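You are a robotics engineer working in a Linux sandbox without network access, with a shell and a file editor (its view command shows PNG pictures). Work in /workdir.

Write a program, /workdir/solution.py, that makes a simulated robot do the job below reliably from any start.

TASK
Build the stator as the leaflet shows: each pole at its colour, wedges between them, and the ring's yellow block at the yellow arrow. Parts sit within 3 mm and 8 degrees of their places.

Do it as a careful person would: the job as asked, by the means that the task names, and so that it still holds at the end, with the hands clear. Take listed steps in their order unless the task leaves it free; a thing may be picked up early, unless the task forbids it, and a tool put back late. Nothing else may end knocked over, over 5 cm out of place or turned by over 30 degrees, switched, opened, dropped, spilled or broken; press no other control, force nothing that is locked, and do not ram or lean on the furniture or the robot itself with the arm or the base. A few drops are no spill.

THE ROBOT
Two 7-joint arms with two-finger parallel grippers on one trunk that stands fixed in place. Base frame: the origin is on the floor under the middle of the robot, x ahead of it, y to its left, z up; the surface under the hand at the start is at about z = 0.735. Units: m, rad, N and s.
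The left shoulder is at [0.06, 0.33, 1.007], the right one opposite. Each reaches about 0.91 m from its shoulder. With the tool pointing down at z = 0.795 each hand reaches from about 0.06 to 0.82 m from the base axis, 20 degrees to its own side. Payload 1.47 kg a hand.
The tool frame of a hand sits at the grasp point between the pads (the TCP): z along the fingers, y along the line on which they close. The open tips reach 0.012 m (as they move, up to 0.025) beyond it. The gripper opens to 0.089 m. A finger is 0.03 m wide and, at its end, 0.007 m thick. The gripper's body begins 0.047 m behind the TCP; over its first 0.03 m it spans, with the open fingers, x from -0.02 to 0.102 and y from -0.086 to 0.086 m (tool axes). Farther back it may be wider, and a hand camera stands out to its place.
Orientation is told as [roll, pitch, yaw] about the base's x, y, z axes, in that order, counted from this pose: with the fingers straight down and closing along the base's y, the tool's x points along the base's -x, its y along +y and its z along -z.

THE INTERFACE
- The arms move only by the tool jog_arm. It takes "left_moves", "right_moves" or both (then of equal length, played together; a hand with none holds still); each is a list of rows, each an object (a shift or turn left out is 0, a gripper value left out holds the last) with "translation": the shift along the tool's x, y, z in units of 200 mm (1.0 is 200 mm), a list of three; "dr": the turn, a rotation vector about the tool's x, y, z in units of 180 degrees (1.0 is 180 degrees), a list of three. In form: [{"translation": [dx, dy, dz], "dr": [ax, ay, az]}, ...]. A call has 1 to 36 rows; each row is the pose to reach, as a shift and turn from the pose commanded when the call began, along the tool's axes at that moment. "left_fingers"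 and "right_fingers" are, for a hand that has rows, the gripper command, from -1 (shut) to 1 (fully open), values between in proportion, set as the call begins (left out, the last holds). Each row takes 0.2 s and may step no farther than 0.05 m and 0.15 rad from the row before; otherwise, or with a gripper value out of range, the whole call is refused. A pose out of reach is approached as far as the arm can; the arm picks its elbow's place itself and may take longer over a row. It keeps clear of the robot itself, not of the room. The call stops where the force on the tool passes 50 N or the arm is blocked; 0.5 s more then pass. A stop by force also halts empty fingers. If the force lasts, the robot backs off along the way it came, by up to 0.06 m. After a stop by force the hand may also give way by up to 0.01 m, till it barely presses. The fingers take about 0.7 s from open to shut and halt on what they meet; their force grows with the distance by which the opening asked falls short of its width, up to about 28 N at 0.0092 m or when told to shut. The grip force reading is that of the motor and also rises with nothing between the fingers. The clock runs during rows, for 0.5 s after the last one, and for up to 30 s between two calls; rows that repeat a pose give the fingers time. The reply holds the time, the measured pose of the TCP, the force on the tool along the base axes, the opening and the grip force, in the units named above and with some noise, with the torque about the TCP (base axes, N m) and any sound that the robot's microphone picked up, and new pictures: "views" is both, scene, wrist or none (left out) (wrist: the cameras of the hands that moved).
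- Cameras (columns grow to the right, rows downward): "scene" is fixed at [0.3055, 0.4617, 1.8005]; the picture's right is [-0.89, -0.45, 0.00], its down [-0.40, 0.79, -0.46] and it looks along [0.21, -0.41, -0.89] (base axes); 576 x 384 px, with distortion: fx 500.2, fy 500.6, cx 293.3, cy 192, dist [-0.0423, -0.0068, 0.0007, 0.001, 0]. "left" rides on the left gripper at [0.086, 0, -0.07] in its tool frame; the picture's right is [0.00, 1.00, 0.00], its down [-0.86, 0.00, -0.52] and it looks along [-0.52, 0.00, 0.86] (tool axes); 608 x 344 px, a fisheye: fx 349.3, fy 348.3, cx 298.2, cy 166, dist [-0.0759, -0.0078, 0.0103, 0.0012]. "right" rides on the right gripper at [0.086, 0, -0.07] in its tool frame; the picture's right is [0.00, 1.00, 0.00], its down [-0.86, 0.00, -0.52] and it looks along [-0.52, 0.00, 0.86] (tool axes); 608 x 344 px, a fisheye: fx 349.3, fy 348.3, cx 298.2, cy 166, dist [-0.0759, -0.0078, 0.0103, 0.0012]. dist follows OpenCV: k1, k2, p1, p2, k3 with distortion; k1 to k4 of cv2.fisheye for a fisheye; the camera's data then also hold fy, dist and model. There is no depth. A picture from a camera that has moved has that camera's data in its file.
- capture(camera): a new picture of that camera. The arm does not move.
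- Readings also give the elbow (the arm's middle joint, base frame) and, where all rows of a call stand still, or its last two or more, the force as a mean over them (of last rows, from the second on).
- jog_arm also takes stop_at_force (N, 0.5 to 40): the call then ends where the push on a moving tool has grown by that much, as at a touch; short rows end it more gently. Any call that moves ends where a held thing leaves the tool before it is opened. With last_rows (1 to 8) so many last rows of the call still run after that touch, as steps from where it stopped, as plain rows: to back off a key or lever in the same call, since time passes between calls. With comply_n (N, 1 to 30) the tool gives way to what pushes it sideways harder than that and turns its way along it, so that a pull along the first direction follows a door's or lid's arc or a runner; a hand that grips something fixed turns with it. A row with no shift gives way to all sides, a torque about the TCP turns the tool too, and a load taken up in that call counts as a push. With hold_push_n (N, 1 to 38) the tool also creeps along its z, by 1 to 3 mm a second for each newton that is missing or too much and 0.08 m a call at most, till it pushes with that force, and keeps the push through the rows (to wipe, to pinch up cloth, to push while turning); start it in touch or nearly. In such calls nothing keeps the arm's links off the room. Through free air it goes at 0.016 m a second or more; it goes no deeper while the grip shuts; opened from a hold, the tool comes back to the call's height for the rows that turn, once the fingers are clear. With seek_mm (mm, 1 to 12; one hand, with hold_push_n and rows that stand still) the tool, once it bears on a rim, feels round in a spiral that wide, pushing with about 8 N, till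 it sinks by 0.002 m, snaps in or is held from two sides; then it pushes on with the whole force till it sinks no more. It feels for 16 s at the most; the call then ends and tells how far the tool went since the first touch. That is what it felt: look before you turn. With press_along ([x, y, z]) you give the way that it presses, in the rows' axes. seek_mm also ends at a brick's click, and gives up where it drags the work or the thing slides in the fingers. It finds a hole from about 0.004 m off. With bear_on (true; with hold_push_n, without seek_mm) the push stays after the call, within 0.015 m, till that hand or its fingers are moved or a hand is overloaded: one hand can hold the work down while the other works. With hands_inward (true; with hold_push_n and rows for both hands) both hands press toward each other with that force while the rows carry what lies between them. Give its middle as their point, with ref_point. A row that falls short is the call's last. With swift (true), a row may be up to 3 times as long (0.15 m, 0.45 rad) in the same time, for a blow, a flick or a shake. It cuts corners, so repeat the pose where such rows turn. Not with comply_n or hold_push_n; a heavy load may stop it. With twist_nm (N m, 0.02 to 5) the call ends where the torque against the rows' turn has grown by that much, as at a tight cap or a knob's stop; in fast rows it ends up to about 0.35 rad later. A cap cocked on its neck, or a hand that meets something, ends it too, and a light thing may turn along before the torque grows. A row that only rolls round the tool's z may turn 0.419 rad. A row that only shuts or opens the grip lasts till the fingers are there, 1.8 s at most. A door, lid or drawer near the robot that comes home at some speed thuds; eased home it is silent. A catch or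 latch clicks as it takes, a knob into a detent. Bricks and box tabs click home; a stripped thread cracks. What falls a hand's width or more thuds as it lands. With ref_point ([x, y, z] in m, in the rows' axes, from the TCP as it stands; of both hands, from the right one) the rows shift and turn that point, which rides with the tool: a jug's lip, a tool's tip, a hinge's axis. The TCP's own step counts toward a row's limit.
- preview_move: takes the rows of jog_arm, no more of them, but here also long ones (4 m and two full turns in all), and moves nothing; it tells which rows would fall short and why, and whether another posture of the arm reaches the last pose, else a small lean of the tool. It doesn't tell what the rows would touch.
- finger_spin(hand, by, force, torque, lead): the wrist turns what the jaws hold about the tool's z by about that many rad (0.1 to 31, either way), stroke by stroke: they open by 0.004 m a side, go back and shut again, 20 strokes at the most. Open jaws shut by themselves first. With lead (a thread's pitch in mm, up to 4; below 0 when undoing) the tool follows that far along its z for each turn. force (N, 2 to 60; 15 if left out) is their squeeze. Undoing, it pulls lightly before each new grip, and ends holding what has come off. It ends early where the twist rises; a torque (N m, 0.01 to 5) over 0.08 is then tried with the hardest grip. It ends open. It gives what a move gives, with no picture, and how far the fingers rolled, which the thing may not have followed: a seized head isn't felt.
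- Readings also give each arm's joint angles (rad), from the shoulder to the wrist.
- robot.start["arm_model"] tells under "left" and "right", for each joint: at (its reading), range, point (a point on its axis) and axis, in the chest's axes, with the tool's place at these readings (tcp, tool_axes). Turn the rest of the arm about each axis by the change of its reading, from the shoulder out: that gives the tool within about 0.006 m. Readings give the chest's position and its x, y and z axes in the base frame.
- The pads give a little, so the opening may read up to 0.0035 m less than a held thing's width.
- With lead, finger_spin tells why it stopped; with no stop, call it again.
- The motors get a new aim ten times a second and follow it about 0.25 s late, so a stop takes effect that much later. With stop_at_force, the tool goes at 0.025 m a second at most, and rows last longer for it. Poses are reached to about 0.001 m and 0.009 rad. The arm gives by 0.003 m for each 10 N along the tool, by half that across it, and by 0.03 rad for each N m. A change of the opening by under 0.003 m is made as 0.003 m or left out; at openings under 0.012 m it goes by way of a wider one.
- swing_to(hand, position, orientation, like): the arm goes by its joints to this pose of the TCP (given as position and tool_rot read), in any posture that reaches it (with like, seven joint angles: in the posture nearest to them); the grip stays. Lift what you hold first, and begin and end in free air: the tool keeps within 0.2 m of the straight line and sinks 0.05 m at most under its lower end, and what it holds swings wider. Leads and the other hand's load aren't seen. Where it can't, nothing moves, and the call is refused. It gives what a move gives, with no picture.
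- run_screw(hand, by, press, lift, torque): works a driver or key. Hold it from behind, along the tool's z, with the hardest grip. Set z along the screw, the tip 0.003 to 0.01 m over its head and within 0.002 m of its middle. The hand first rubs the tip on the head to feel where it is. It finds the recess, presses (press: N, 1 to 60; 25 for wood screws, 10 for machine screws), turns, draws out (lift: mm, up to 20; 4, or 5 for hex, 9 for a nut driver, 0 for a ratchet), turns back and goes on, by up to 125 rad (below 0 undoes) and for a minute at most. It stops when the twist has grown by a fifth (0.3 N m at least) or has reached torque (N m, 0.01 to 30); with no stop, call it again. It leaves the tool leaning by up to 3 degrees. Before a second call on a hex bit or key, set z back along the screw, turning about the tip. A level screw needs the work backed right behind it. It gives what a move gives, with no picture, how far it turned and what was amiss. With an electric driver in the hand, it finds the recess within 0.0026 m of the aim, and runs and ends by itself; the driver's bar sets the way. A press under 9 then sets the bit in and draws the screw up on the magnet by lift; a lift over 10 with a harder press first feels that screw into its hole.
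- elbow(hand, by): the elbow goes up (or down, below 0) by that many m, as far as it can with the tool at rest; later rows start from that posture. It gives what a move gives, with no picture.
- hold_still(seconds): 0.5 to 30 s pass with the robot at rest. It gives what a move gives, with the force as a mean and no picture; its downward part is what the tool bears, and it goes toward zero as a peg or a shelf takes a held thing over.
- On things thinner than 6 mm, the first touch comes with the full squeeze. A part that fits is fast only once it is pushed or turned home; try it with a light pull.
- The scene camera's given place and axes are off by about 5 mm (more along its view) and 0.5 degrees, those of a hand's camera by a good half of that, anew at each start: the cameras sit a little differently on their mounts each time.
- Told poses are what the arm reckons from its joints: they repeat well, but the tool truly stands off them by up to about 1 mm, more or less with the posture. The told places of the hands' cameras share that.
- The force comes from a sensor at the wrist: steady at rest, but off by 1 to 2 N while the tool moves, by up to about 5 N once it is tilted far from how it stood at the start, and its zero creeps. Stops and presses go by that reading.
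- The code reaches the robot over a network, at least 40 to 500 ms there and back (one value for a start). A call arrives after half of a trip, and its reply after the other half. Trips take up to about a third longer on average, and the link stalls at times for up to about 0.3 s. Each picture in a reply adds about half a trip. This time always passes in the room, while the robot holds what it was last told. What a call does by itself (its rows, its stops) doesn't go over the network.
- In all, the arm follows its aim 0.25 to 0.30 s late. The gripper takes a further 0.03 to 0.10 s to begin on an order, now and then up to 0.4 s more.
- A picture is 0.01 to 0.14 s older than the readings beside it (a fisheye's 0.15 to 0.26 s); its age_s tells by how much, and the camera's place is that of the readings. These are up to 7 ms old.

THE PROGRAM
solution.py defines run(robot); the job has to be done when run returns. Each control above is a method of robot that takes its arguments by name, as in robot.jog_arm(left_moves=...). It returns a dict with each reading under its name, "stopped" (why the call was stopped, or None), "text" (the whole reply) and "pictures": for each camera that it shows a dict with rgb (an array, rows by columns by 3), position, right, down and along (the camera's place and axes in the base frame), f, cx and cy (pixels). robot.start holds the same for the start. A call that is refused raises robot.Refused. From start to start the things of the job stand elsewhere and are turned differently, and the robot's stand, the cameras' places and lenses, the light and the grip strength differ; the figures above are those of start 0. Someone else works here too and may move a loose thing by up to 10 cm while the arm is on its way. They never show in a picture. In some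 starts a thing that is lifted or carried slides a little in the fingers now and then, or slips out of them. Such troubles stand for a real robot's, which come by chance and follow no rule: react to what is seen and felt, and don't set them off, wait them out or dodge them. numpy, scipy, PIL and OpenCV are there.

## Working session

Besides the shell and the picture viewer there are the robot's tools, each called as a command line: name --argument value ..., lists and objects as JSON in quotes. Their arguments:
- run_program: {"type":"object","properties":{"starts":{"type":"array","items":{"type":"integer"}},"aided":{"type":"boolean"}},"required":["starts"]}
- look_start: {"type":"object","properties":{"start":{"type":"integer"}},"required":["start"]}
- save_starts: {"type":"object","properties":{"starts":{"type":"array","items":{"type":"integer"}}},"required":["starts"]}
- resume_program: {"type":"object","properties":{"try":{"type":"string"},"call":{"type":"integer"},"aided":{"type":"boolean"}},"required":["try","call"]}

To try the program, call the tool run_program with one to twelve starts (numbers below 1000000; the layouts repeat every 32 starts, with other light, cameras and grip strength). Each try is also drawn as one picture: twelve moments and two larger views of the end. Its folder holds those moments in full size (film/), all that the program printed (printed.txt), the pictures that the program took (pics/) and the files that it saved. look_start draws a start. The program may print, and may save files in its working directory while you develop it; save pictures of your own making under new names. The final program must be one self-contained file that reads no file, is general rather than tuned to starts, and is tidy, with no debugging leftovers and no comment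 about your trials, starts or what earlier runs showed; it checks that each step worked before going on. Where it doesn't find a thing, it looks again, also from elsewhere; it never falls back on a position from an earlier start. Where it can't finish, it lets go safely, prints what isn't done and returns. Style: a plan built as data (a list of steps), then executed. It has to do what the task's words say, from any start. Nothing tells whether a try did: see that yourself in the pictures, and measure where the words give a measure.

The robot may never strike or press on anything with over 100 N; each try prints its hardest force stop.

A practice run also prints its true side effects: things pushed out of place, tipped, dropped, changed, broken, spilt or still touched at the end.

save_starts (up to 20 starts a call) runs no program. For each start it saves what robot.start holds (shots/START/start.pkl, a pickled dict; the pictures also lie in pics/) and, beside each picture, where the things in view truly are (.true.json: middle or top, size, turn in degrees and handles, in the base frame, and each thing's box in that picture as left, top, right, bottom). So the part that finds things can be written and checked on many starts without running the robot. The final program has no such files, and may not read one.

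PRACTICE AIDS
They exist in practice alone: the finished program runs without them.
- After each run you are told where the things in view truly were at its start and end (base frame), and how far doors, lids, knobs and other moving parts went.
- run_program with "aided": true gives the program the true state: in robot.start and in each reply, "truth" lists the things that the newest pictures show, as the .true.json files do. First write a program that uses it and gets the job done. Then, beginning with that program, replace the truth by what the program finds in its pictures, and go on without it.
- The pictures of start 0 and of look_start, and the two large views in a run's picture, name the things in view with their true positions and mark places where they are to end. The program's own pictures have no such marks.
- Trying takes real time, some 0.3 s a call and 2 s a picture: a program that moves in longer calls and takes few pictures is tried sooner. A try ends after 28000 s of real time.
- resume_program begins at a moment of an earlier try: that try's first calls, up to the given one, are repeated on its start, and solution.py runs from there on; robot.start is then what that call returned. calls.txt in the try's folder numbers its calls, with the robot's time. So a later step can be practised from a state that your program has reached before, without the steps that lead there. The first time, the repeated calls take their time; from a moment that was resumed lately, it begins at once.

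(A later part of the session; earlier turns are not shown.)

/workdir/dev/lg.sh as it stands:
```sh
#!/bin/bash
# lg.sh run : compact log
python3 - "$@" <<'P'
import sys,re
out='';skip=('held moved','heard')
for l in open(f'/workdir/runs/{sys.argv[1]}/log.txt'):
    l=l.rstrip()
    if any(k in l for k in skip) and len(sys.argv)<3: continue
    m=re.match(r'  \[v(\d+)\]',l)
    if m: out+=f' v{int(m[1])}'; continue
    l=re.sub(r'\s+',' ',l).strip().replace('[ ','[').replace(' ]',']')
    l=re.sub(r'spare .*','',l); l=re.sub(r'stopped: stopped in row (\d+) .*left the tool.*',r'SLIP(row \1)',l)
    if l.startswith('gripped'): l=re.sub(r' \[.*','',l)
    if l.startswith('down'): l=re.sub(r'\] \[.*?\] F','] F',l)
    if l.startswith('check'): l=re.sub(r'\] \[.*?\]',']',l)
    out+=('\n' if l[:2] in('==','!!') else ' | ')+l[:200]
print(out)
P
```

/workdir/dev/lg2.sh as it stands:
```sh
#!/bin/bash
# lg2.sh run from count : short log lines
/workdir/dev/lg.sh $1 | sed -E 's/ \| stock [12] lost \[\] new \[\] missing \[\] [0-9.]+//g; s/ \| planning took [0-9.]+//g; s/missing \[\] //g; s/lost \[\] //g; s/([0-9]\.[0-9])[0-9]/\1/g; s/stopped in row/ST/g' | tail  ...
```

View /workdir/view/b.png

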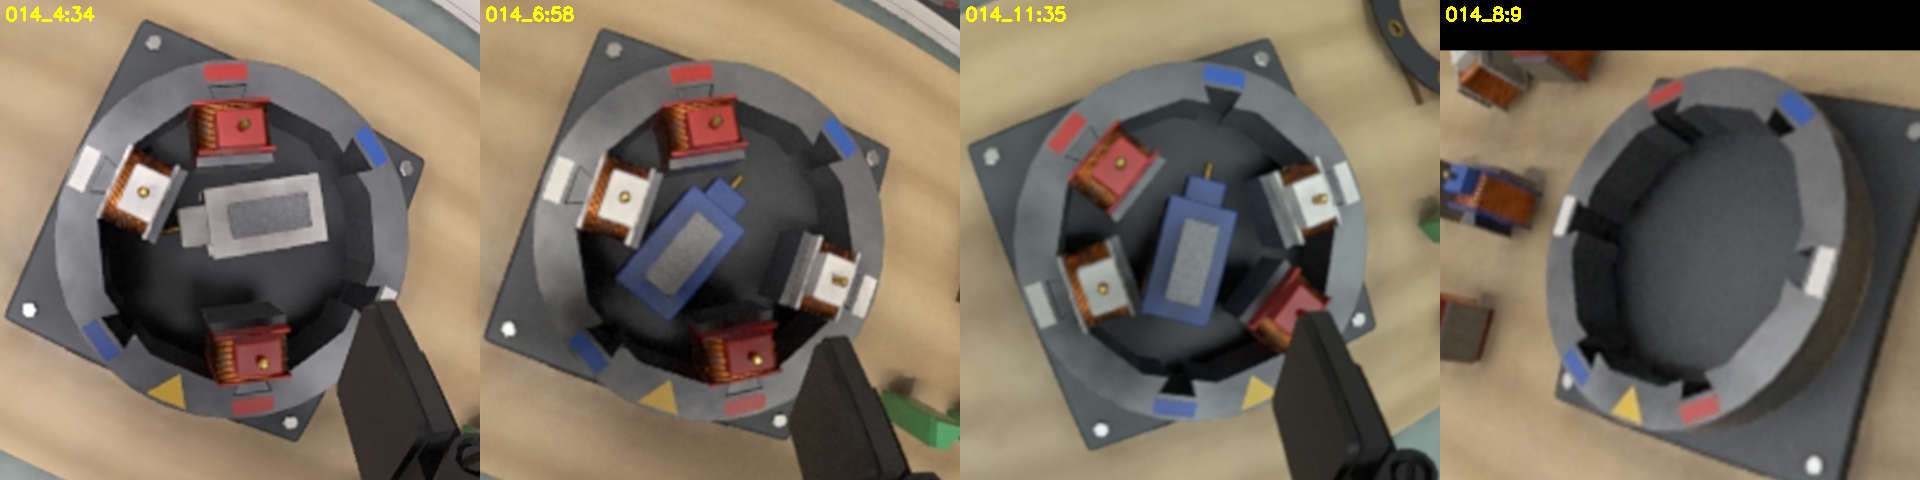

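```bash
cd /workdir && dev/lg2.sh 014_start6 9 10 330; echo; dev/lg2.sh 014_start23 1 100 400 | grep -B2 -A2 'no blue\|gone home';  echo; dev/lg2.sh 014_start7 1 100 400 | grep -B1 -A1 'gone home'; echo; dev/lg2.sh 014_start12 1 100 300 | tail -9 | head -7
```

```text
!! seat white pole 1: the white pole slipped out of the fingers [710.8 -31.1 927.8] 205.1 v25 v26 | stock 2 new [('white pole', [761, 17, 765], 89)] 8.3 v27 | sight 0.6
== white pole right 0 1.8 lean 40.1 [706.9 141.9 785.] tilt 0.1 gripcost 0.6 gap 6.0 -> [702.1 -50.8 759.5] 0 | gripped 13.9 14.0 v28 | in hand 0.6 | down [0.1 -0.6 0.3] F [-0.1 -0.2 -0.2] True  v29 | check [0.4 0. 0.4] 0.6 v30 | sight 0.7
== blue pole right None 7.8 lean 30.0 [723.8 61.4 784.9] tilt 0.1 gripcost 0.4 gap 6.0 -> [592.2 240. 747.5] 0 | gripped 13.9 14.0 v31 | in hand 0.6 | set down [0.3 0.7 0.3] [0.3 0.3 -0.4] v32 v33 | sight 0.6
== white pole left None 0.6 lean 40.0 [761.9 16.9 765.6] tilt 89.2 gripcost 0.4 gap 0.0 -> [752.8 77.5 765.5] 89 | dragging [-0.8 -0.3 1.] [-9.6 23.1 0.] | dragged [-0.1 -0.7 -1.5] None v34 v35 | sight 0.7 v36 v37 | sight 0.7
== white pole left None 0.6 lean 40.0 [761.2 17.2 765.2] tilt 89.5 gripcost 0.4 gap 0.0 -> [752.1 77.8 765.3] 90 | dragging [-1.7 -0.3 0.9] [-9.6 23.1 0.] | dragged [0.2 -1.7 1.1] None v38 v39 | sight 0.6 v40 v41 | sight 0.7
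== white pole left None 2.0 lean 20.0 [760.8 19.1 764.1] tilt 89.5 gripcost 0.1 gap 0.0 -> [743.6 74.3 764.3] 90 | dragging [0.3 -0.2 -0.9] [-17.7 17.7 0.] | dragged [0.2 -0.4 -0.8] None v42 v43 | sight 0.0 | stock 2 lost ['white pole'] new [('white pole', [790, 75, 764], 90)] 6.3 v44 v45 | sight 0.7
== white pole left None 25.2 lean 25.0 [789.7 75.7 764.] tilt 90.1 gripcost 3.1 gap 6.0 -> [800.3 216.6 764.2] 90 | gripped 74.9 75.0 v46 | in hand 0.6 | set down [0. -0.8 0.] [-0.3 -0.3 -3.] v47 v48 | sight 0.7
== white pole left None 12.1 lean 50.5 [766.9 197.1 764.3] tilt 90.5 gripcost 1.7 gap 6.0 -> [591.6 27.5 747.5] 0 | gripped 31.7 31.9 v49 | in hand 0.7 | set down [0.3 -0.1 0.1] [1.5 -0.8 -0.5]
!! seat white pole 2: the white pole keeps being set down elsewhere [581.1 21.4 875.8] 484.2 v50 v51 v52 | sight 0.5
== white pole right 1 0.4 lean 10.0 [592.6 28.5 784.5] tilt 0.2 gripcost 0.0 gap 6.0 -> [702.2 -148.6 759.5] 0 | gripped 18.2 18.0 v53 | in hand 0.6 | down [-0.1 0.7 -0.3] F [-0.4 -0.7 1.7] False  v54 | check [-0.1 0.2 1.1] 0.6 v55 | sight 0.7

!! seat blue pole 1: the blue pole slipped out of the fingers [616. -78.9 927.3] 228.1 v26 v27 | stock 2 new [('blue pole', [639, 86, 767], 76)] 9.7 v28 | sight 0.6 | weak 0.3 | stock 1 lost ['blue pole'] new [] missing ['blue pole'] 0.2
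== blue pole left 0 0.2 lean 10.1 [565.3 140.5 784.1] tilt 0.1 gripcost 0.0 gap 6.0 -> [610. -75.2 759.7] 0 | gripped 18.1 18.0 v29 | in hand 0.8 | down [-0.2 0.1 0.1] F [0.2 0.3 -1.6] True  v30 | check [-0.3 0.1 1.5] 0.7
!! seat blue pole 2: no blue pole is to be seen and reached [615.5 -79.8 871.4] 281.6 v31 v32 | stock 2 new [('blue pole', [639, 89, 763], 90)] 7.2 v33 v34 | sight 0.6
== blue pole left None 10.1 lean 30.0 [641.2 84.7 763.6] tilt 91.0 gripcost 1.5 gap 6.0 -> [542.4 113.3 747.8] 0 | gripped 31.6 32.7 v35 | in hand 0.7 | set down [0.6 -0.5 -0.3] [0.2 -0.1 -0.5] v36 | sight 0.6
== blue pole left 1 0.8 lean 30.0 [543. 112.2 784.9] tilt 0.2 gripcost 0.2 gap 6.0 -> [694.6 -124.1 759.7] 0 | gripped 18.1 18.0 | FORCED DROP at row 1 of 16
--
== blue pole left 1 0.8 lean 29.9 [552.7 97.7 785.3] tilt 0.0 gripcost 0.2 gap 6.0 -> [694.6 -124.1 759.7] 0 | gripped 18.1 18.0 v40 | in hand 0.7 | down [0.3 0.3 0.2] F [-2.2 0.1 0.9] False  v41 | check [-0.1 0.1 -0.2] 0.6 v42 | sight 0.6
== wedge left 1 0.8 lean 30.0 [537.1 -250.3 780.5] tilt 0.0 gripcost 0.2 gap 6.0 -> [677. -57. 775.7] 0 | gripped 15.9 15.6 v43 | in hand 0.7 | down [-0.3 0.1 16.] F [0.4 0.3 -0.3] False  v44 | check [-0. 0. 2.6] 0.7 v45 | check [-0. 0. 2.4] 0.7 v46 | check [-0.1 0. 2.8] 0.7
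!! seat wedge 1: the wedge hasn't gone home [674.5 -55.9 878.9] 463.2 v47 v48 v49 | check [-0.2 -0.2 1.] 0.5 v50 | sight 0.6
== wedge right 2 0.2 lean 0.1 [602.3 -373.3 780.2] tilt 0.1 gripcost 0.0 gap 6.0 -> [627.7 -56.9 775.7] 0 | gripped 15.9 15.6 v51 | in hand 0.7 | down [0.6 -0.2 16.1] F [1.2 1.4 -0.1] False  v52 | check [-0. -0.1 -0.5] 0.6 v53 | sight 0.7
== wedge right 3 0.1 lean 0.1 [602. -311.6 780.1] tilt 0.1 gripcost 0.0 gap 6.0 -> [603. -99.6 775.7] 0 | gripped 15.7 15.6 v54 | in hand 0.7 | down [0.5 -0.4 15.6] F [0.5 -0.3 -0.5] False  v55 | check [0.1 -0.4 1.3] 0.7 v56 | sight 0.6

== wedge left 5 0.7 lean 29.8 [617.2 19.7 789.4] tilt 0.4 gripcost 0.2 gap 6.0 -> [676.7 57.7 775.4] 0 | gripped 16.1 15.6 v48 | in hand 0.7 | down [-0.1 0.1 16.2] F [0.7 0. -0.2] False  v49 | check [0.1 0.7 5.6] 0.6 v50 | check [0.2 0.2 2.2] 0.6 v51 | check [0.1 0.7 6.9] 0.7
!! seat wedge 4: the wedge hasn't gone home [675. 56.9 877.3] 479.4 v52 v53 v54 | check [0.1 0.3 0.5] 0.6 v55 | sight 0.6
== wedge left 2 0.7 lean 30.1 [601.8 -174.1 779.9] tilt 0.1 gripcost 0.2 gap 6.0 -> [627.3 143.1 775.4] 0 | gripped 15.6 15.6 v56 | in hand 0.7 | down [0.2 -0.1 15.4] F [-0.3 -0.4 -0.8] False  v57 | check [0.1 0.1 1.6] 0.7 v58 v59 | sight 0.8

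!! seat wedge 6: the wedge slipped out of the fingers [635.3 -218.2 918.5] 761.5 v84 v85 | stock 2 new [('wedge', [682, -223, 762], 83)] 3.0 v86 v87 | sight 0.8
== wedge right None 12.8 lean 15.0 [680.8 -221.9 764.2] tilt 73.3 gripcost 3.2 gap 6.0 -> [536.3 -296.8 747.6] 0 | gripped 22.4 27.8 | SLIP(row 3)
!! seat wedge 6: the wedge slipped out of the fingers [680.4 -220.6 847.7] 799.4 v88 v89 | stock 2 new [('wedge', [682, -220, 762], 77)] 2.6 v90 v91 | sight 0.8
== wedge right None 11.8 lean 15.0 [682. -219.7 762.7] tilt 77.1 gripcost 1.2 gap 2.0 -> [536.3 -296.8 747.6] 0 | gripped 27.5 27.8 v92 | in hand 0.6 | set down [0.1 -0.2 0.3] [-0.4 0.2 0.8] v93 | sight 0.7
== wedge right 4 0.1 lean 0.0 [536.2 -299.5 780.3] tilt 0.0 gripcost 0.0 gap 6.0 -> [577.2 -41.9 775.6] 0 | gripped 15.7 15.6 | FORCED DROP at row 10 of 9
!! seat wedge 6: the wedge slipped out of the fingers [577.2 -41.9 919.7] 869.0 v94 v95 | stock 2 new [('wedge', [575, -43, 793], 4)] 7.2 v96 | check [0.4 0.1 0.5] 0.6 v97 | sight 0.8
== ring right 0 0.2 lean 0.0 [681.4 -213.1 766.7] tilt 0.0 gripcost 0.0 gap 6.0 -> [601.8 0.8 824.3] 0 | gripped 18.1 17.6 | FORCED DROP at row 1 of 8
```

```bash
cd /workdir; wc -l src/*.py; cat src/00_head.py src/10_geometry.py src/20_kit.py
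```

```text
   30 src/00_head.py
  160 src/10_geometry.py
  264 src/20_kit.py
  162 src/30_view.py
  207 src/40_find.py
  202 src/50_hand.py
  216 src/60_route.py
  382 src/70_work.py
 1623 total
"""Build the six-pole stator: red, white and blue poles, then the wedges, then the ring.

Every part is found by fitting its known shape to the hand cameras' pictures. Before a part goes
in, it is measured in the fingers against the yoke in one and the same picture; it is then lowered
by feel, and looked at again where it sits.
"""
from contextlib import suppress
from copy import copy
from dataclasses import dataclass
from functools import cached_property, partial
from itertools import chain, combinations, islice, product

import cv2
import numpy as np
from numpy.linalg import inv, norm
from scipy.optimize import linear_sum_assignment
from scipy.spatial import ConvexHull
from scipy.spatial.transform import Rotation

MM = 0.001
DEGREE = np.pi / 180
UP = np.array([0.0, 0.0, 1.0])
BENCH_Z = 0.735
BOARD_Z = BENCH_Z + 12 * MM


class Setback(Exception):
    """Something did not go as expected; the step has to look again and start over."""


# ---------------------------------------------------------------- geometry

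def frame(position=(0.0, 0.0, 0.0), turn=(0.0, 0.0, 0.0)):
    """The 4 x 4 pose with this position and rotation vector."""
    pose = np.eye(4)
    pose[:3, :3] = cv2.Rodrigues(np.array(turn, float))[0]
    pose[:3, 3] = position
    return pose


def yawed(angle, position=(0.0, 0.0, 0.0)):
    return frame(position, (0.0, 0.0, angle))


def shifted(pose, shift):
    return frame(shift) @ pose


def raised(pose, height):
    return shifted(pose, (0.0, 0.0, height))


def place(pose, points):
    return np.asarray(points) @ pose[:3, :3].T + pose[:3, 3]


def turn_of(pose):
    return Rotation.from_matrix(pose[:3, :3]).as_rotvec()


def yaw_of(pose):
    return np.arctan2(pose[1, 0], pose[0, 0])


def tilt_of(pose):
    return np.arccos(np.clip(pose[2, 2], -1.0, 1.0))


def wrap(angle):
    return (angle + np.pi) % (2 * np.pi) - np.pi


def unit(vectors):
    return vectors / (norm(vectors, axis=-1, keepdims=True) + 1e-12)


def ticks(first, last, step):
    """Evenly spaced values from first to last, no more than step apart."""
    return np.linspace(first, last, int(np.ceil(abs(last - first) / step - 1e-9)) + 1)


def least_squares(residuals, start, sigma, scale, rounds=3):
    """Robust Gauss-Newton fit of parameters whose prior is zero with the spread sigma."""
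    x = np.array(start, float)
    for _ in range(rounds):
        error = residuals(x)
        slope = np.array([(residuals(x + step) - error) / 1e-5 for step in 1e-5 * np.eye(len(x))]).T
        weighted = slope.T / (1.0 + (error / scale) ** 2) ** 2 / (2.0 * scale) ** 2
        x -= np.linalg.solve(weighted @ slope + np.diag(sigma ** -2.0), weighted @ error + x / sigma ** 2)
    return x


class Solid:
    """A convex piece of a thing, given by its corners in mm."""

    def __init__(self, corners, stuff, outlined=True):
        self.corners = np.array(corners, float) * MM
        self.middle = self.corners.mean(0)
        self.stuff = stuff
        self.outlined = outlined
        self.hull = ConvexHull(self.corners)
        self.planes = np.unique(self.hull.equations.round(6), axis=0)

    def edges(self):
        """Each edge as its two ends and the normals of its two faces."""
        hull = self.hull
        for i, others in enumerate(hull.neighbors):
            for j in others[others > i]:
                normals = hull.equations[[i, j], :3]
                if normals[0] @ normals[1] < 0.9995:
                    yield *self.corners[np.intersect1d(hull.simplices[i], hull.simplices[j])], *normals

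    def skin(self, spacing):
        """Points spread evenly over the faces."""
        triangles = self.corners[self.hull.simplices]
        area = np.cumsum(norm(np.cross(triangles[:, 1] - triangles[:, 0], triangles[:, 2] - triangles[:, 0]), axis=1))
        index = np.arange(max(4, int(area[-1] / 2 / spacing ** 2))) + 0.5
        chosen = triangles[np.searchsorted(area, index / len(index) * area[-1])]
        u, v = np.sqrt(index * 0.754878 % 1.0), index * 0.569840 % 1.0
        return np.einsum("nk,nkd->nd", np.c_[1 - u, u * (1 - v), u * v], chosen)


class Shape:
    """Convex solids and drawn lines (in mm), sampled for comparison with pictures."""

    def __init__(self, solids, lines=(), spacing=1.5 * MM, grain=2.5 * MM):
        self.solids = solids
        self.stuffs = {solid.stuff for solid in solids}
        self.corners = np.vstack([solid.corners for solid in solids])
        self.middle = (self.corners.min(0) + self.corners.max(0)) / 2
        self.radius = norm(self.corners - self.middle, axis=1).max()
        most = max(len(solid.planes) for solid in solids)
        self.planes = np.array([np.resize(solid.planes, (most, 4)) for solid in solids])

        edges = [edge for solid in solids if solid.outlined for edge in solid.edges()]
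        for line in lines:
            edges += [(a * MM, b * MM, UP, -UP) for a, b in zip(line[:-1], line[1:])]
        rows = []
        for a, b, first, second in edges:
            count = max(1, round(norm(b - a) / spacing))
            rows += [(a + (b - a) * (k + 0.5) / count, unit(b - a), first, second) for k in range(count)]
        self.edge, self.edge_way, first, second = np.array(rows).reshape(-1, 4, 3).transpose(1, 0, 2)
        self.edge_faces = np.array([first, second])
        self.edge_sharp = np.sum(first * second, axis=1) < 0.75

        self.skin = np.vstack([self.corners, *(solid.skin(grain) for solid in solids)])

    def distance(self, points):
        """Signed distance of points from the shape (too small off its corners)."""
        return (self.planes[..., :3] @ points.T + self.planes[..., 3:]).max(1).min(0)

    def hides(self, points, eye, margin):
        """Which points the shape, grown by margin, hides from the eye."""
        at_eye = (self.planes[..., :3] @ eye + self.planes[..., 3] - margin)[..., None]
        at_point = self.planes[..., :3] @ points.T + self.planes[..., 3:] - margin
        crossing = at_eye / (at_eye - at_point + 1e-15)
        enters = np.where(at_eye > 0, np.where(at_point < 0, crossing, 2.0), 0.0).max(1)
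        leaves = np.where((at_eye <= 0) & (at_point > 0), crossing, 1.0).min(1)
        return (enters < leaves).any(0)

    def edges_shown(self, eye):
        """Indices of the edge samples that show from the eye: outlines and sharp creases."""
        facing = np.sum(self.edge_faces * (eye - self.edge), axis=2) > 0
        index = np.flatnonzero((facing[0] != facing[1]) | (facing[0] & self.edge_sharp))
        return index[~self.hides(self.edge[index], eye, -0.05 * MM)]


def box(xs, half_width, zs):
    return [(x, y, z) for x in xs for y in (-half_width, half_width) for z in zs]


def mirrored(outline, zs):
    """The corners of an upright prism whose (x, y) outline is mirrored in y."""
    return [(x, side * y, z) for x, y in outline for side in (-1, 1) for z in zs]


def circle(radius, z, count, middle=(0.0, 0.0)):
    angle = np.linspace(0.0, 2 * np.pi, count + 1)
    return np.c_[middle[0] + radius * np.cos(angle), middle[1] + radius * np.sin(angle), np.full(count + 1, z)]


def spun(points, degrees):
    return place(yawed(np.radians(degrees)), np.array(points, float))


def tube(inner, outer, zs, count, stuff):
    """A tube as sectors, with flat inner faces at the distance inner from the axis."""
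    half = np.pi / count
    outline = [(inner, inner * np.tan(half)), (outer * np.cos(half), outer * np.sin(half)), (outer, 0.0)]
    return [Solid(spun(mirrored(outline, zs), 360 * k / count), stuff, False) for k in range(count)]
# ---------------------------------------------------------------- the kit (shapes in mm)

YOKE_FLOOR = 12.0 * MM
YOKE_RIM = 56.1 * MM
BOARD_HALF = np.array([165.0, 440.0]) * MM
LEAFLET_FOOT = 193 * MM
BLOCK_TOP = 64.8 * MM
DOVETAIL_FOOT = 8.5 * MM
PIN_TOP = 75.0 * MM
TAGS = {"red": (30, 210), "white": (90, 270), "blue": (150, 330)}  # degrees round the yoke; the arrow is at 180


def yoke_shape():
    top, corner = YOKE_RIM / MM, 58.0 * np.tan(np.pi / 12)
    slot = [(58.0, -corner), (58.0, -5.12), (65.22, -8.39), (65.22, 8.39), (58.0, 5.12), (58.0, corner)]
    slot.append(spun((58.0, corner, 0.0), 30)[:2])
    tag = [(67.39, -9.08), (74.52, -9.08), (74.52, 9.08), (67.39, 9.08), (67.39, -9.08)]
    arrow = [(-60.73, 0.0), (-74.59, 9.28), (-74.59, -9.28), (-60.73, 0.0)]
    lines = [circle(76.6, top, 240), np.array([(x, y, top + 0.24) for x, y in arrow])]
    for angle in range(30, 360, 60):
        lines += [spun([(x, y, top) for x, y in slot], angle), spun([(x, y, top + 0.24) for x, y in tag], angle)]
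    plate = Solid(box((-85.55, 85.55), 85.55, (0.0, 9.85)), "dark")
    return Shape([*tube(58.0, 76.6, (9.85, top), 12, "dark"), plate], lines, spacing=2 * MM, grain=4 * MM)


def fixture_shape():
    """In the yoke's frame: the bore's floor, the board with its handles and rails, and the leaflet behind it."""
    pieces = [circle(62.0, 0.0, 12).tolist() + circle(62.0, YOKE_FLOOR / MM, 12).tolist(),
              box((-165.0, 165.0), 440.0, (-12.0, 0.0)),
              *(np.add(box((-55.0, 55.0), 12.0, (0.0, 38.0)), (0.0, y, 0.0)) for y in (-420.0, 420.0)),
              *(np.add(box((22.0, 118.0), 4.0, (0.0, 10.0)), (0.0, y, 0.0)) for y in (-255.0, -175.0)),
              box((LEAFLET_FOOT / MM,), 600.0, (-12.0,)) + box((350.0,), 600.0, (-12.0, 240.0))]
    return Shape([Solid(corners, "dark") for corners in pieces], spacing=1.0, grain=1.0)


def pole_shape(colour):
    """A pole standing on z = 0, with its dovetail toward +x."""
    coil = [(x, side * y, z) for x in (-11.1, 7.05) for side in (-1, 1)
            for y, z in ((10.0, 1.5), (14.0, 5.5), (14.0, 47.5), (10.0, 51.5))]
    pin = np.vstack([circle(radius, z, 10, (-4.87, 0.0)) for radius, z in ((1.9, 60.0), (1.9, 73.3), (1.0, 75.0))])
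    return Shape([Solid(box((-16.82, -12.85), 15.95, (8.5, 44.0)), "steel"),
                  Solid(box((-12.85, -11.1), 15.36, (0.0, 52.8)), colour),
                  Solid(coil, "copper", outlined=False),
                  Solid(box((7.05, 8.75), 15.38, (0.0, 52.8)), colour),
                  Solid(mirrored([(8.75, 4.74), (15.97, 7.87)], (8.5, 44.0)), "steel"),
                  Solid(box((-11.65, 1.92), 8.8, (50.0, 64.8)), colour),
                  Solid(pin, "brass")])


def wedge_shape():
    """A wedge standing on z = 0, with its wide face toward +x; its two ends are alike."""
    body = mirrored([(-7.8, 5.6), (7.8, 13.93)], (5.2, 59.5))
    ends = mirrored([(-6.2, 4.75), (6.9, 11.96)], (0.0, 64.7))
    return Shape([Solid(body + ends, "green")])


def ring_shape():
    """The ring lying on z = 0, with its yellow block toward -x."""
    lines = [circle(radius, z, round(3 * radius)) for radius in (32.97, 54.86) for z in (0.0, 4.45)]
    lines += [spun(circle(radius, 4.8, 14, (44.0, 0.0)), angle)
              for radius in (3.27, 5.64) for angle in range(30, 360, 60)]
    block = Solid(box((-52.66, -35.32), 13.69, (4.45, 19.25)), "yellow")
    return Shape([*tube(33.02, 54.86, (0.0, 4.45), 18, "dark"), block], lines, grain=4.5 * MM)


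def finger_shape():
    """A finger with its pad on y = 0 and its tip at z = 0, in the tool's axes."""
    def slab(half, ys, end, radius):
        outline = [(half, -38.0), (half, end - radius), (half - 0.29 * radius, end - 0.29 * radius),
                   (half - radius, end)]
        return [(side * x, y, z) for x, z in outline for side in (-1, 1) for y in ys]

    return Shape([Solid(slab(14.57, (0.0, 2.05), -1.0, 2.2), "dark"),
                  Solid(slab(15.8, (2.05, 6.93), 0.0, 3.2), "dark"),
                  Solid(slab(10.5, (6.93, 12.0), -14.0, 3.2), "dark", outlined=False),
                  Solid(box((-16.0, 16.0), 9.0, (-65.0, -38.0)) + np.array([0.0, 9.0, 0.0]), "dark", outlined=False)],
                 grain=4 * MM)


YOKE = yoke_shape()
MARKS = Shape([Solid(spun(box((67.4, 74.5), 9.1, (56.0, 56.3)), angle), colour)
               for colour, angles in [*TAGS.items(), ("yellow", (180,))] for angle in angles])
FIXTURES = fixture_shape()
FINGER = finger_shape()
FULL_OPENING = 0.0888
GRIPPER = Shape([Solid(box((-20.0, 102.0), 86.0, (-100.0, -47.0)), "dark"),
                 Solid(box((-50.0, 115.0), 60.0, (-300.0, -77.0)), "dark")], spacing=12 * MM, grain=20 * MM)


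def tip_reach(opening):
    """How far the tips stand beyond the TCP; the fingers swing on links 55 mm long."""
    return np.sqrt(0.055 ** 2 - (opening / 2 - 0.0089) ** 2) - 0.030


def finger_poses(tool, opening):
    return [tool @ yawed(angle) @ frame((0.0, opening / 2, tip_reach(opening))) for angle in (0.0, np.pi)]


def finger_points(opening, points=FINGER.corners):
    """Points of a finger as they lie on both fingers, in the tool frame."""
    return np.vstack([place(pose, points) for pose in finger_poses(np.eye(4), opening)])


def hand_corners(opening):
    return np.vstack([GRIPPER.corners, finger_points(opening)])


ACROSS = [(0, 0), (180, 0), (0, -30), (0, -15), (180, 50), (180, 60)]  # stances for cross_grips


@dataclass(eq=False)
class Grip:
    """A way to hold a part: the tool's pose in the part's frame and the width between the pads."""
    tool: np.ndarray
    width: float
    cost: float
    seating: bool  # whether it serves to put the part into the yoke


def reaching_down(spot, lean, width):
    """The tool whose pads reach down to the spot's origin, leaning with its camera (on the +x side) raised."""
    side = np.copysign(12.6 * MM, lean)
    corner = frame((-side / (1 + 5 * abs(lean)), 0.0, 3.2 * MM), (0.0, -lean, 0.0))
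    return spot @ corner @ frame((side, 0.0, tip_reach(width) - 3.2 * MM), (np.pi, 0.0, 0.0))


def top_grips(x, z, width, headings, cost=0.0):
    """Grips on a standing part that reach down to (x, 0, z), in mm."""
    return [Grip(reaching_down(yawed(heading, (x * MM, 0.0, z * MM)), lean, width * MM), width * MM,
                 cost + lean ** 2, True)
            for heading in np.radians(headings) for lean in np.radians([0, 10, 20, 30, 40])]


def cross_grips(shape, pose, level, along, depth, stances, cost):
    """Grips on a part that lies or leans at this pose, with the fingers' tips over the level.

    They reach down by depth past its axis, that share along its length. Each stance is a heading, counted from
    the way to the part's top, and a lean, in degrees.
    """
    spot = place(pose, shape.middle * (1, 1, 2 * along))
    spot[2] = max(spot[2] - depth, level + 1.5 * MM)
    grips = []
    for heading, lean in np.radians(stances):
        over = yawed(np.arctan2(pose[1, 2], pose[0, 2]) + heading, spot)
        _, y, z = place(inv(over) @ pose, shape.skin).T
        first, last = y[z > 0.5 * MM].min(initial=1.0), y[z > 0.5 * MM].max(initial=-1.0)
        if 10 * MM < last - first < 80 * MM:
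            tool = inv(pose) @ reaching_down(over @ frame((0.0, (first + last) / 2, 0.0)), lean, last - first)
            if GRIPPER.distance(place(inv(tool), shape.corners)).min() > 3 * MM:
                taper = (np.ptp(y) - (last - first)) / MM  # a part that widens below the tips is squeezed out
                grips.append(Grip(tool, last - first, cost + lean ** 2 + taper, False))
    return grips


def righting_grips(shape, rests, along):
    """Grips with which a lying part can be stood up, or be brought to where it can."""
    return [grip for rest in rests for grip in cross_grips(shape, rest, 0.0, along, 0.03, ACROSS, 1.0)]


def rescue_grips(shape, pose, level):
    """More grips for a fallen part, the later ones less sure, in case its surroundings leave little room."""
    grips = cross_grips(shape, pose, level, 0.5, 0.015, [(90, 0), (270, 0), (90, 25), (270, 25)], 3.0)
    for (cost, along), (more, depth) in product(enumerate((0.5, 0.7, 0.25, 0.9, 0.05)), enumerate((0.015, 0.003))):
        grips += cross_grips(shape, pose, level, along, depth, [*ACROSS, (0, 30), (180, 30)], 1.2 + cost + 2 * more)
    return grips


def resting(shape, roll, tip):
    """The shape set down on z = 0, after a turn about its own axis and then about y (degrees)."""
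    pose = frame(turn=(0.0, tip * DEGREE, 0.0)) @ yawed(roll * DEGREE)
    return raised(pose, -place(pose, shape.corners)[:, 2].min())


def seats_round(angles, radius):
    return [yawed(angle * DEGREE) @ frame((radius * MM, 0.0, YOKE_FLOOR)) for angle in angles]


@dataclass(eq=False)
class Kind:
    """A kind of part."""
    name: str
    shape: Shape
    colour: str
    grips: list
    rests: list  # its ways to rest on z = 0, the usual one first
    seats: list  # in the yoke's frame
    way_in: list  # (outward, up) from the seat to where the fingers let go, in mm
    twins: tuple = (np.eye(4),)  # turns that leave it looking the same

    @property
    def telling(self):
        """The middle of the topmost piece that has the part's colour."""
        return max((solid.middle for solid in self.shape.solids if solid.stuff == self.colour), key=lambda at: at[2])

    @property
    def tinted(self):
        """The middle of all pieces that have the part's colour."""
        return np.mean([solid.middle for solid in self.shape.solids if solid.stuff == self.colour], axis=0)

    @property
    def tumbles(self):
        """Attitudes that come near to any in which the part may be propped up, but for its yaw."""
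        tips = range(10, 180 // len(self.twins) + 1, 20)
        return [resting(self.shape, roll, tip) for tip in tips for roll in ticks(0, 360, 30 / np.sin(tip * DEGREE))[1:]]

    @property
    def release(self):
        return max(0.0, self.way_in[-1][1] * MM)


def pole_kind(colour):
    """A pole's flange dips in clear of the wall, and is then laid against it to guide the dovetail in."""
    shape = pole_shape(colour)
    lying = [resting(shape, roll, 90) for roll in (0, 44, 88.5, 180, 271.5, 316)]
    grips = top_grips(-4.87, 54.5, 18.0, (0, 180)) + top_grips(-4.87, 54.5, 14.0, (90, 270), cost=0.2)
    return Kind(f"{colour} pole", shape, colour, grips + righting_grips(shape, lying, 0.44), [np.eye(4), *lying],
                seats_round(TAGS[colour], 48.87), [(-1.0, 47.0), (-1.0, 41.0), (0.7, 39.0), (0.7, 30.0), (0.0, -2.0)])


def wedge_kind():
    """A wedge is let go before the inner finger meets the poles, and slides home by itself or is pushed."""
    shape = wedge_shape()
    lying = [resting(shape, roll, 90) for roll in (0, 118.1, 180, 241.9)]
    grips = top_grips(0.0, 51.0, 15.6, (90, 270)) + top_grips(0.0, 55.0, 15.6, (90, 270), cost=3.0)
    return Kind("wedge", shape, "green", grips + righting_grips(shape, lying, 0.59), [np.eye(4), *lying],
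                seats_round(range(0, 360, 60), 49.3), [(0.0, 68.0), (0.0, 16.0)],
                (np.eye(4), frame((0.0, 0.0, 64.7 * MM), (np.pi, 0.0, 0.0))))


def ring_kind():
    """The ring waits on rails."""
    return Kind("ring", ring_shape(), "yellow", top_grips(-44.0, 6.5, 17.6, (90, 270)),
                [raised(np.eye(4), 10 * MM), np.eye(4)], [raised(np.eye(4), YOKE_FLOOR + BLOCK_TOP)],
                [(0.0, 14.0), (0.0, -2.0)])


RED, WHITE, BLUE = [pole_kind(colour) for colour in TAGS]
WEDGE, RING = wedge_kind(), ring_kind()
KINDS = [RED, WHITE, BLUE, WEDGE, RING]


@dataclass(eq=False)
class Part:
    kind: Kind
    pose: np.ndarray
    seat: int | None = None

    @property
    def middle(self):
        return place(self.pose, self.kind.shape.middle)

    @property
    def body(self):
        return self.kind.shape, self.pose

    @property
    def corners(self):
        return place(self.pose, self.kind.shape.corners)


def count(parts, kind):
    return sum(part.kind is kind for part in parts)
```

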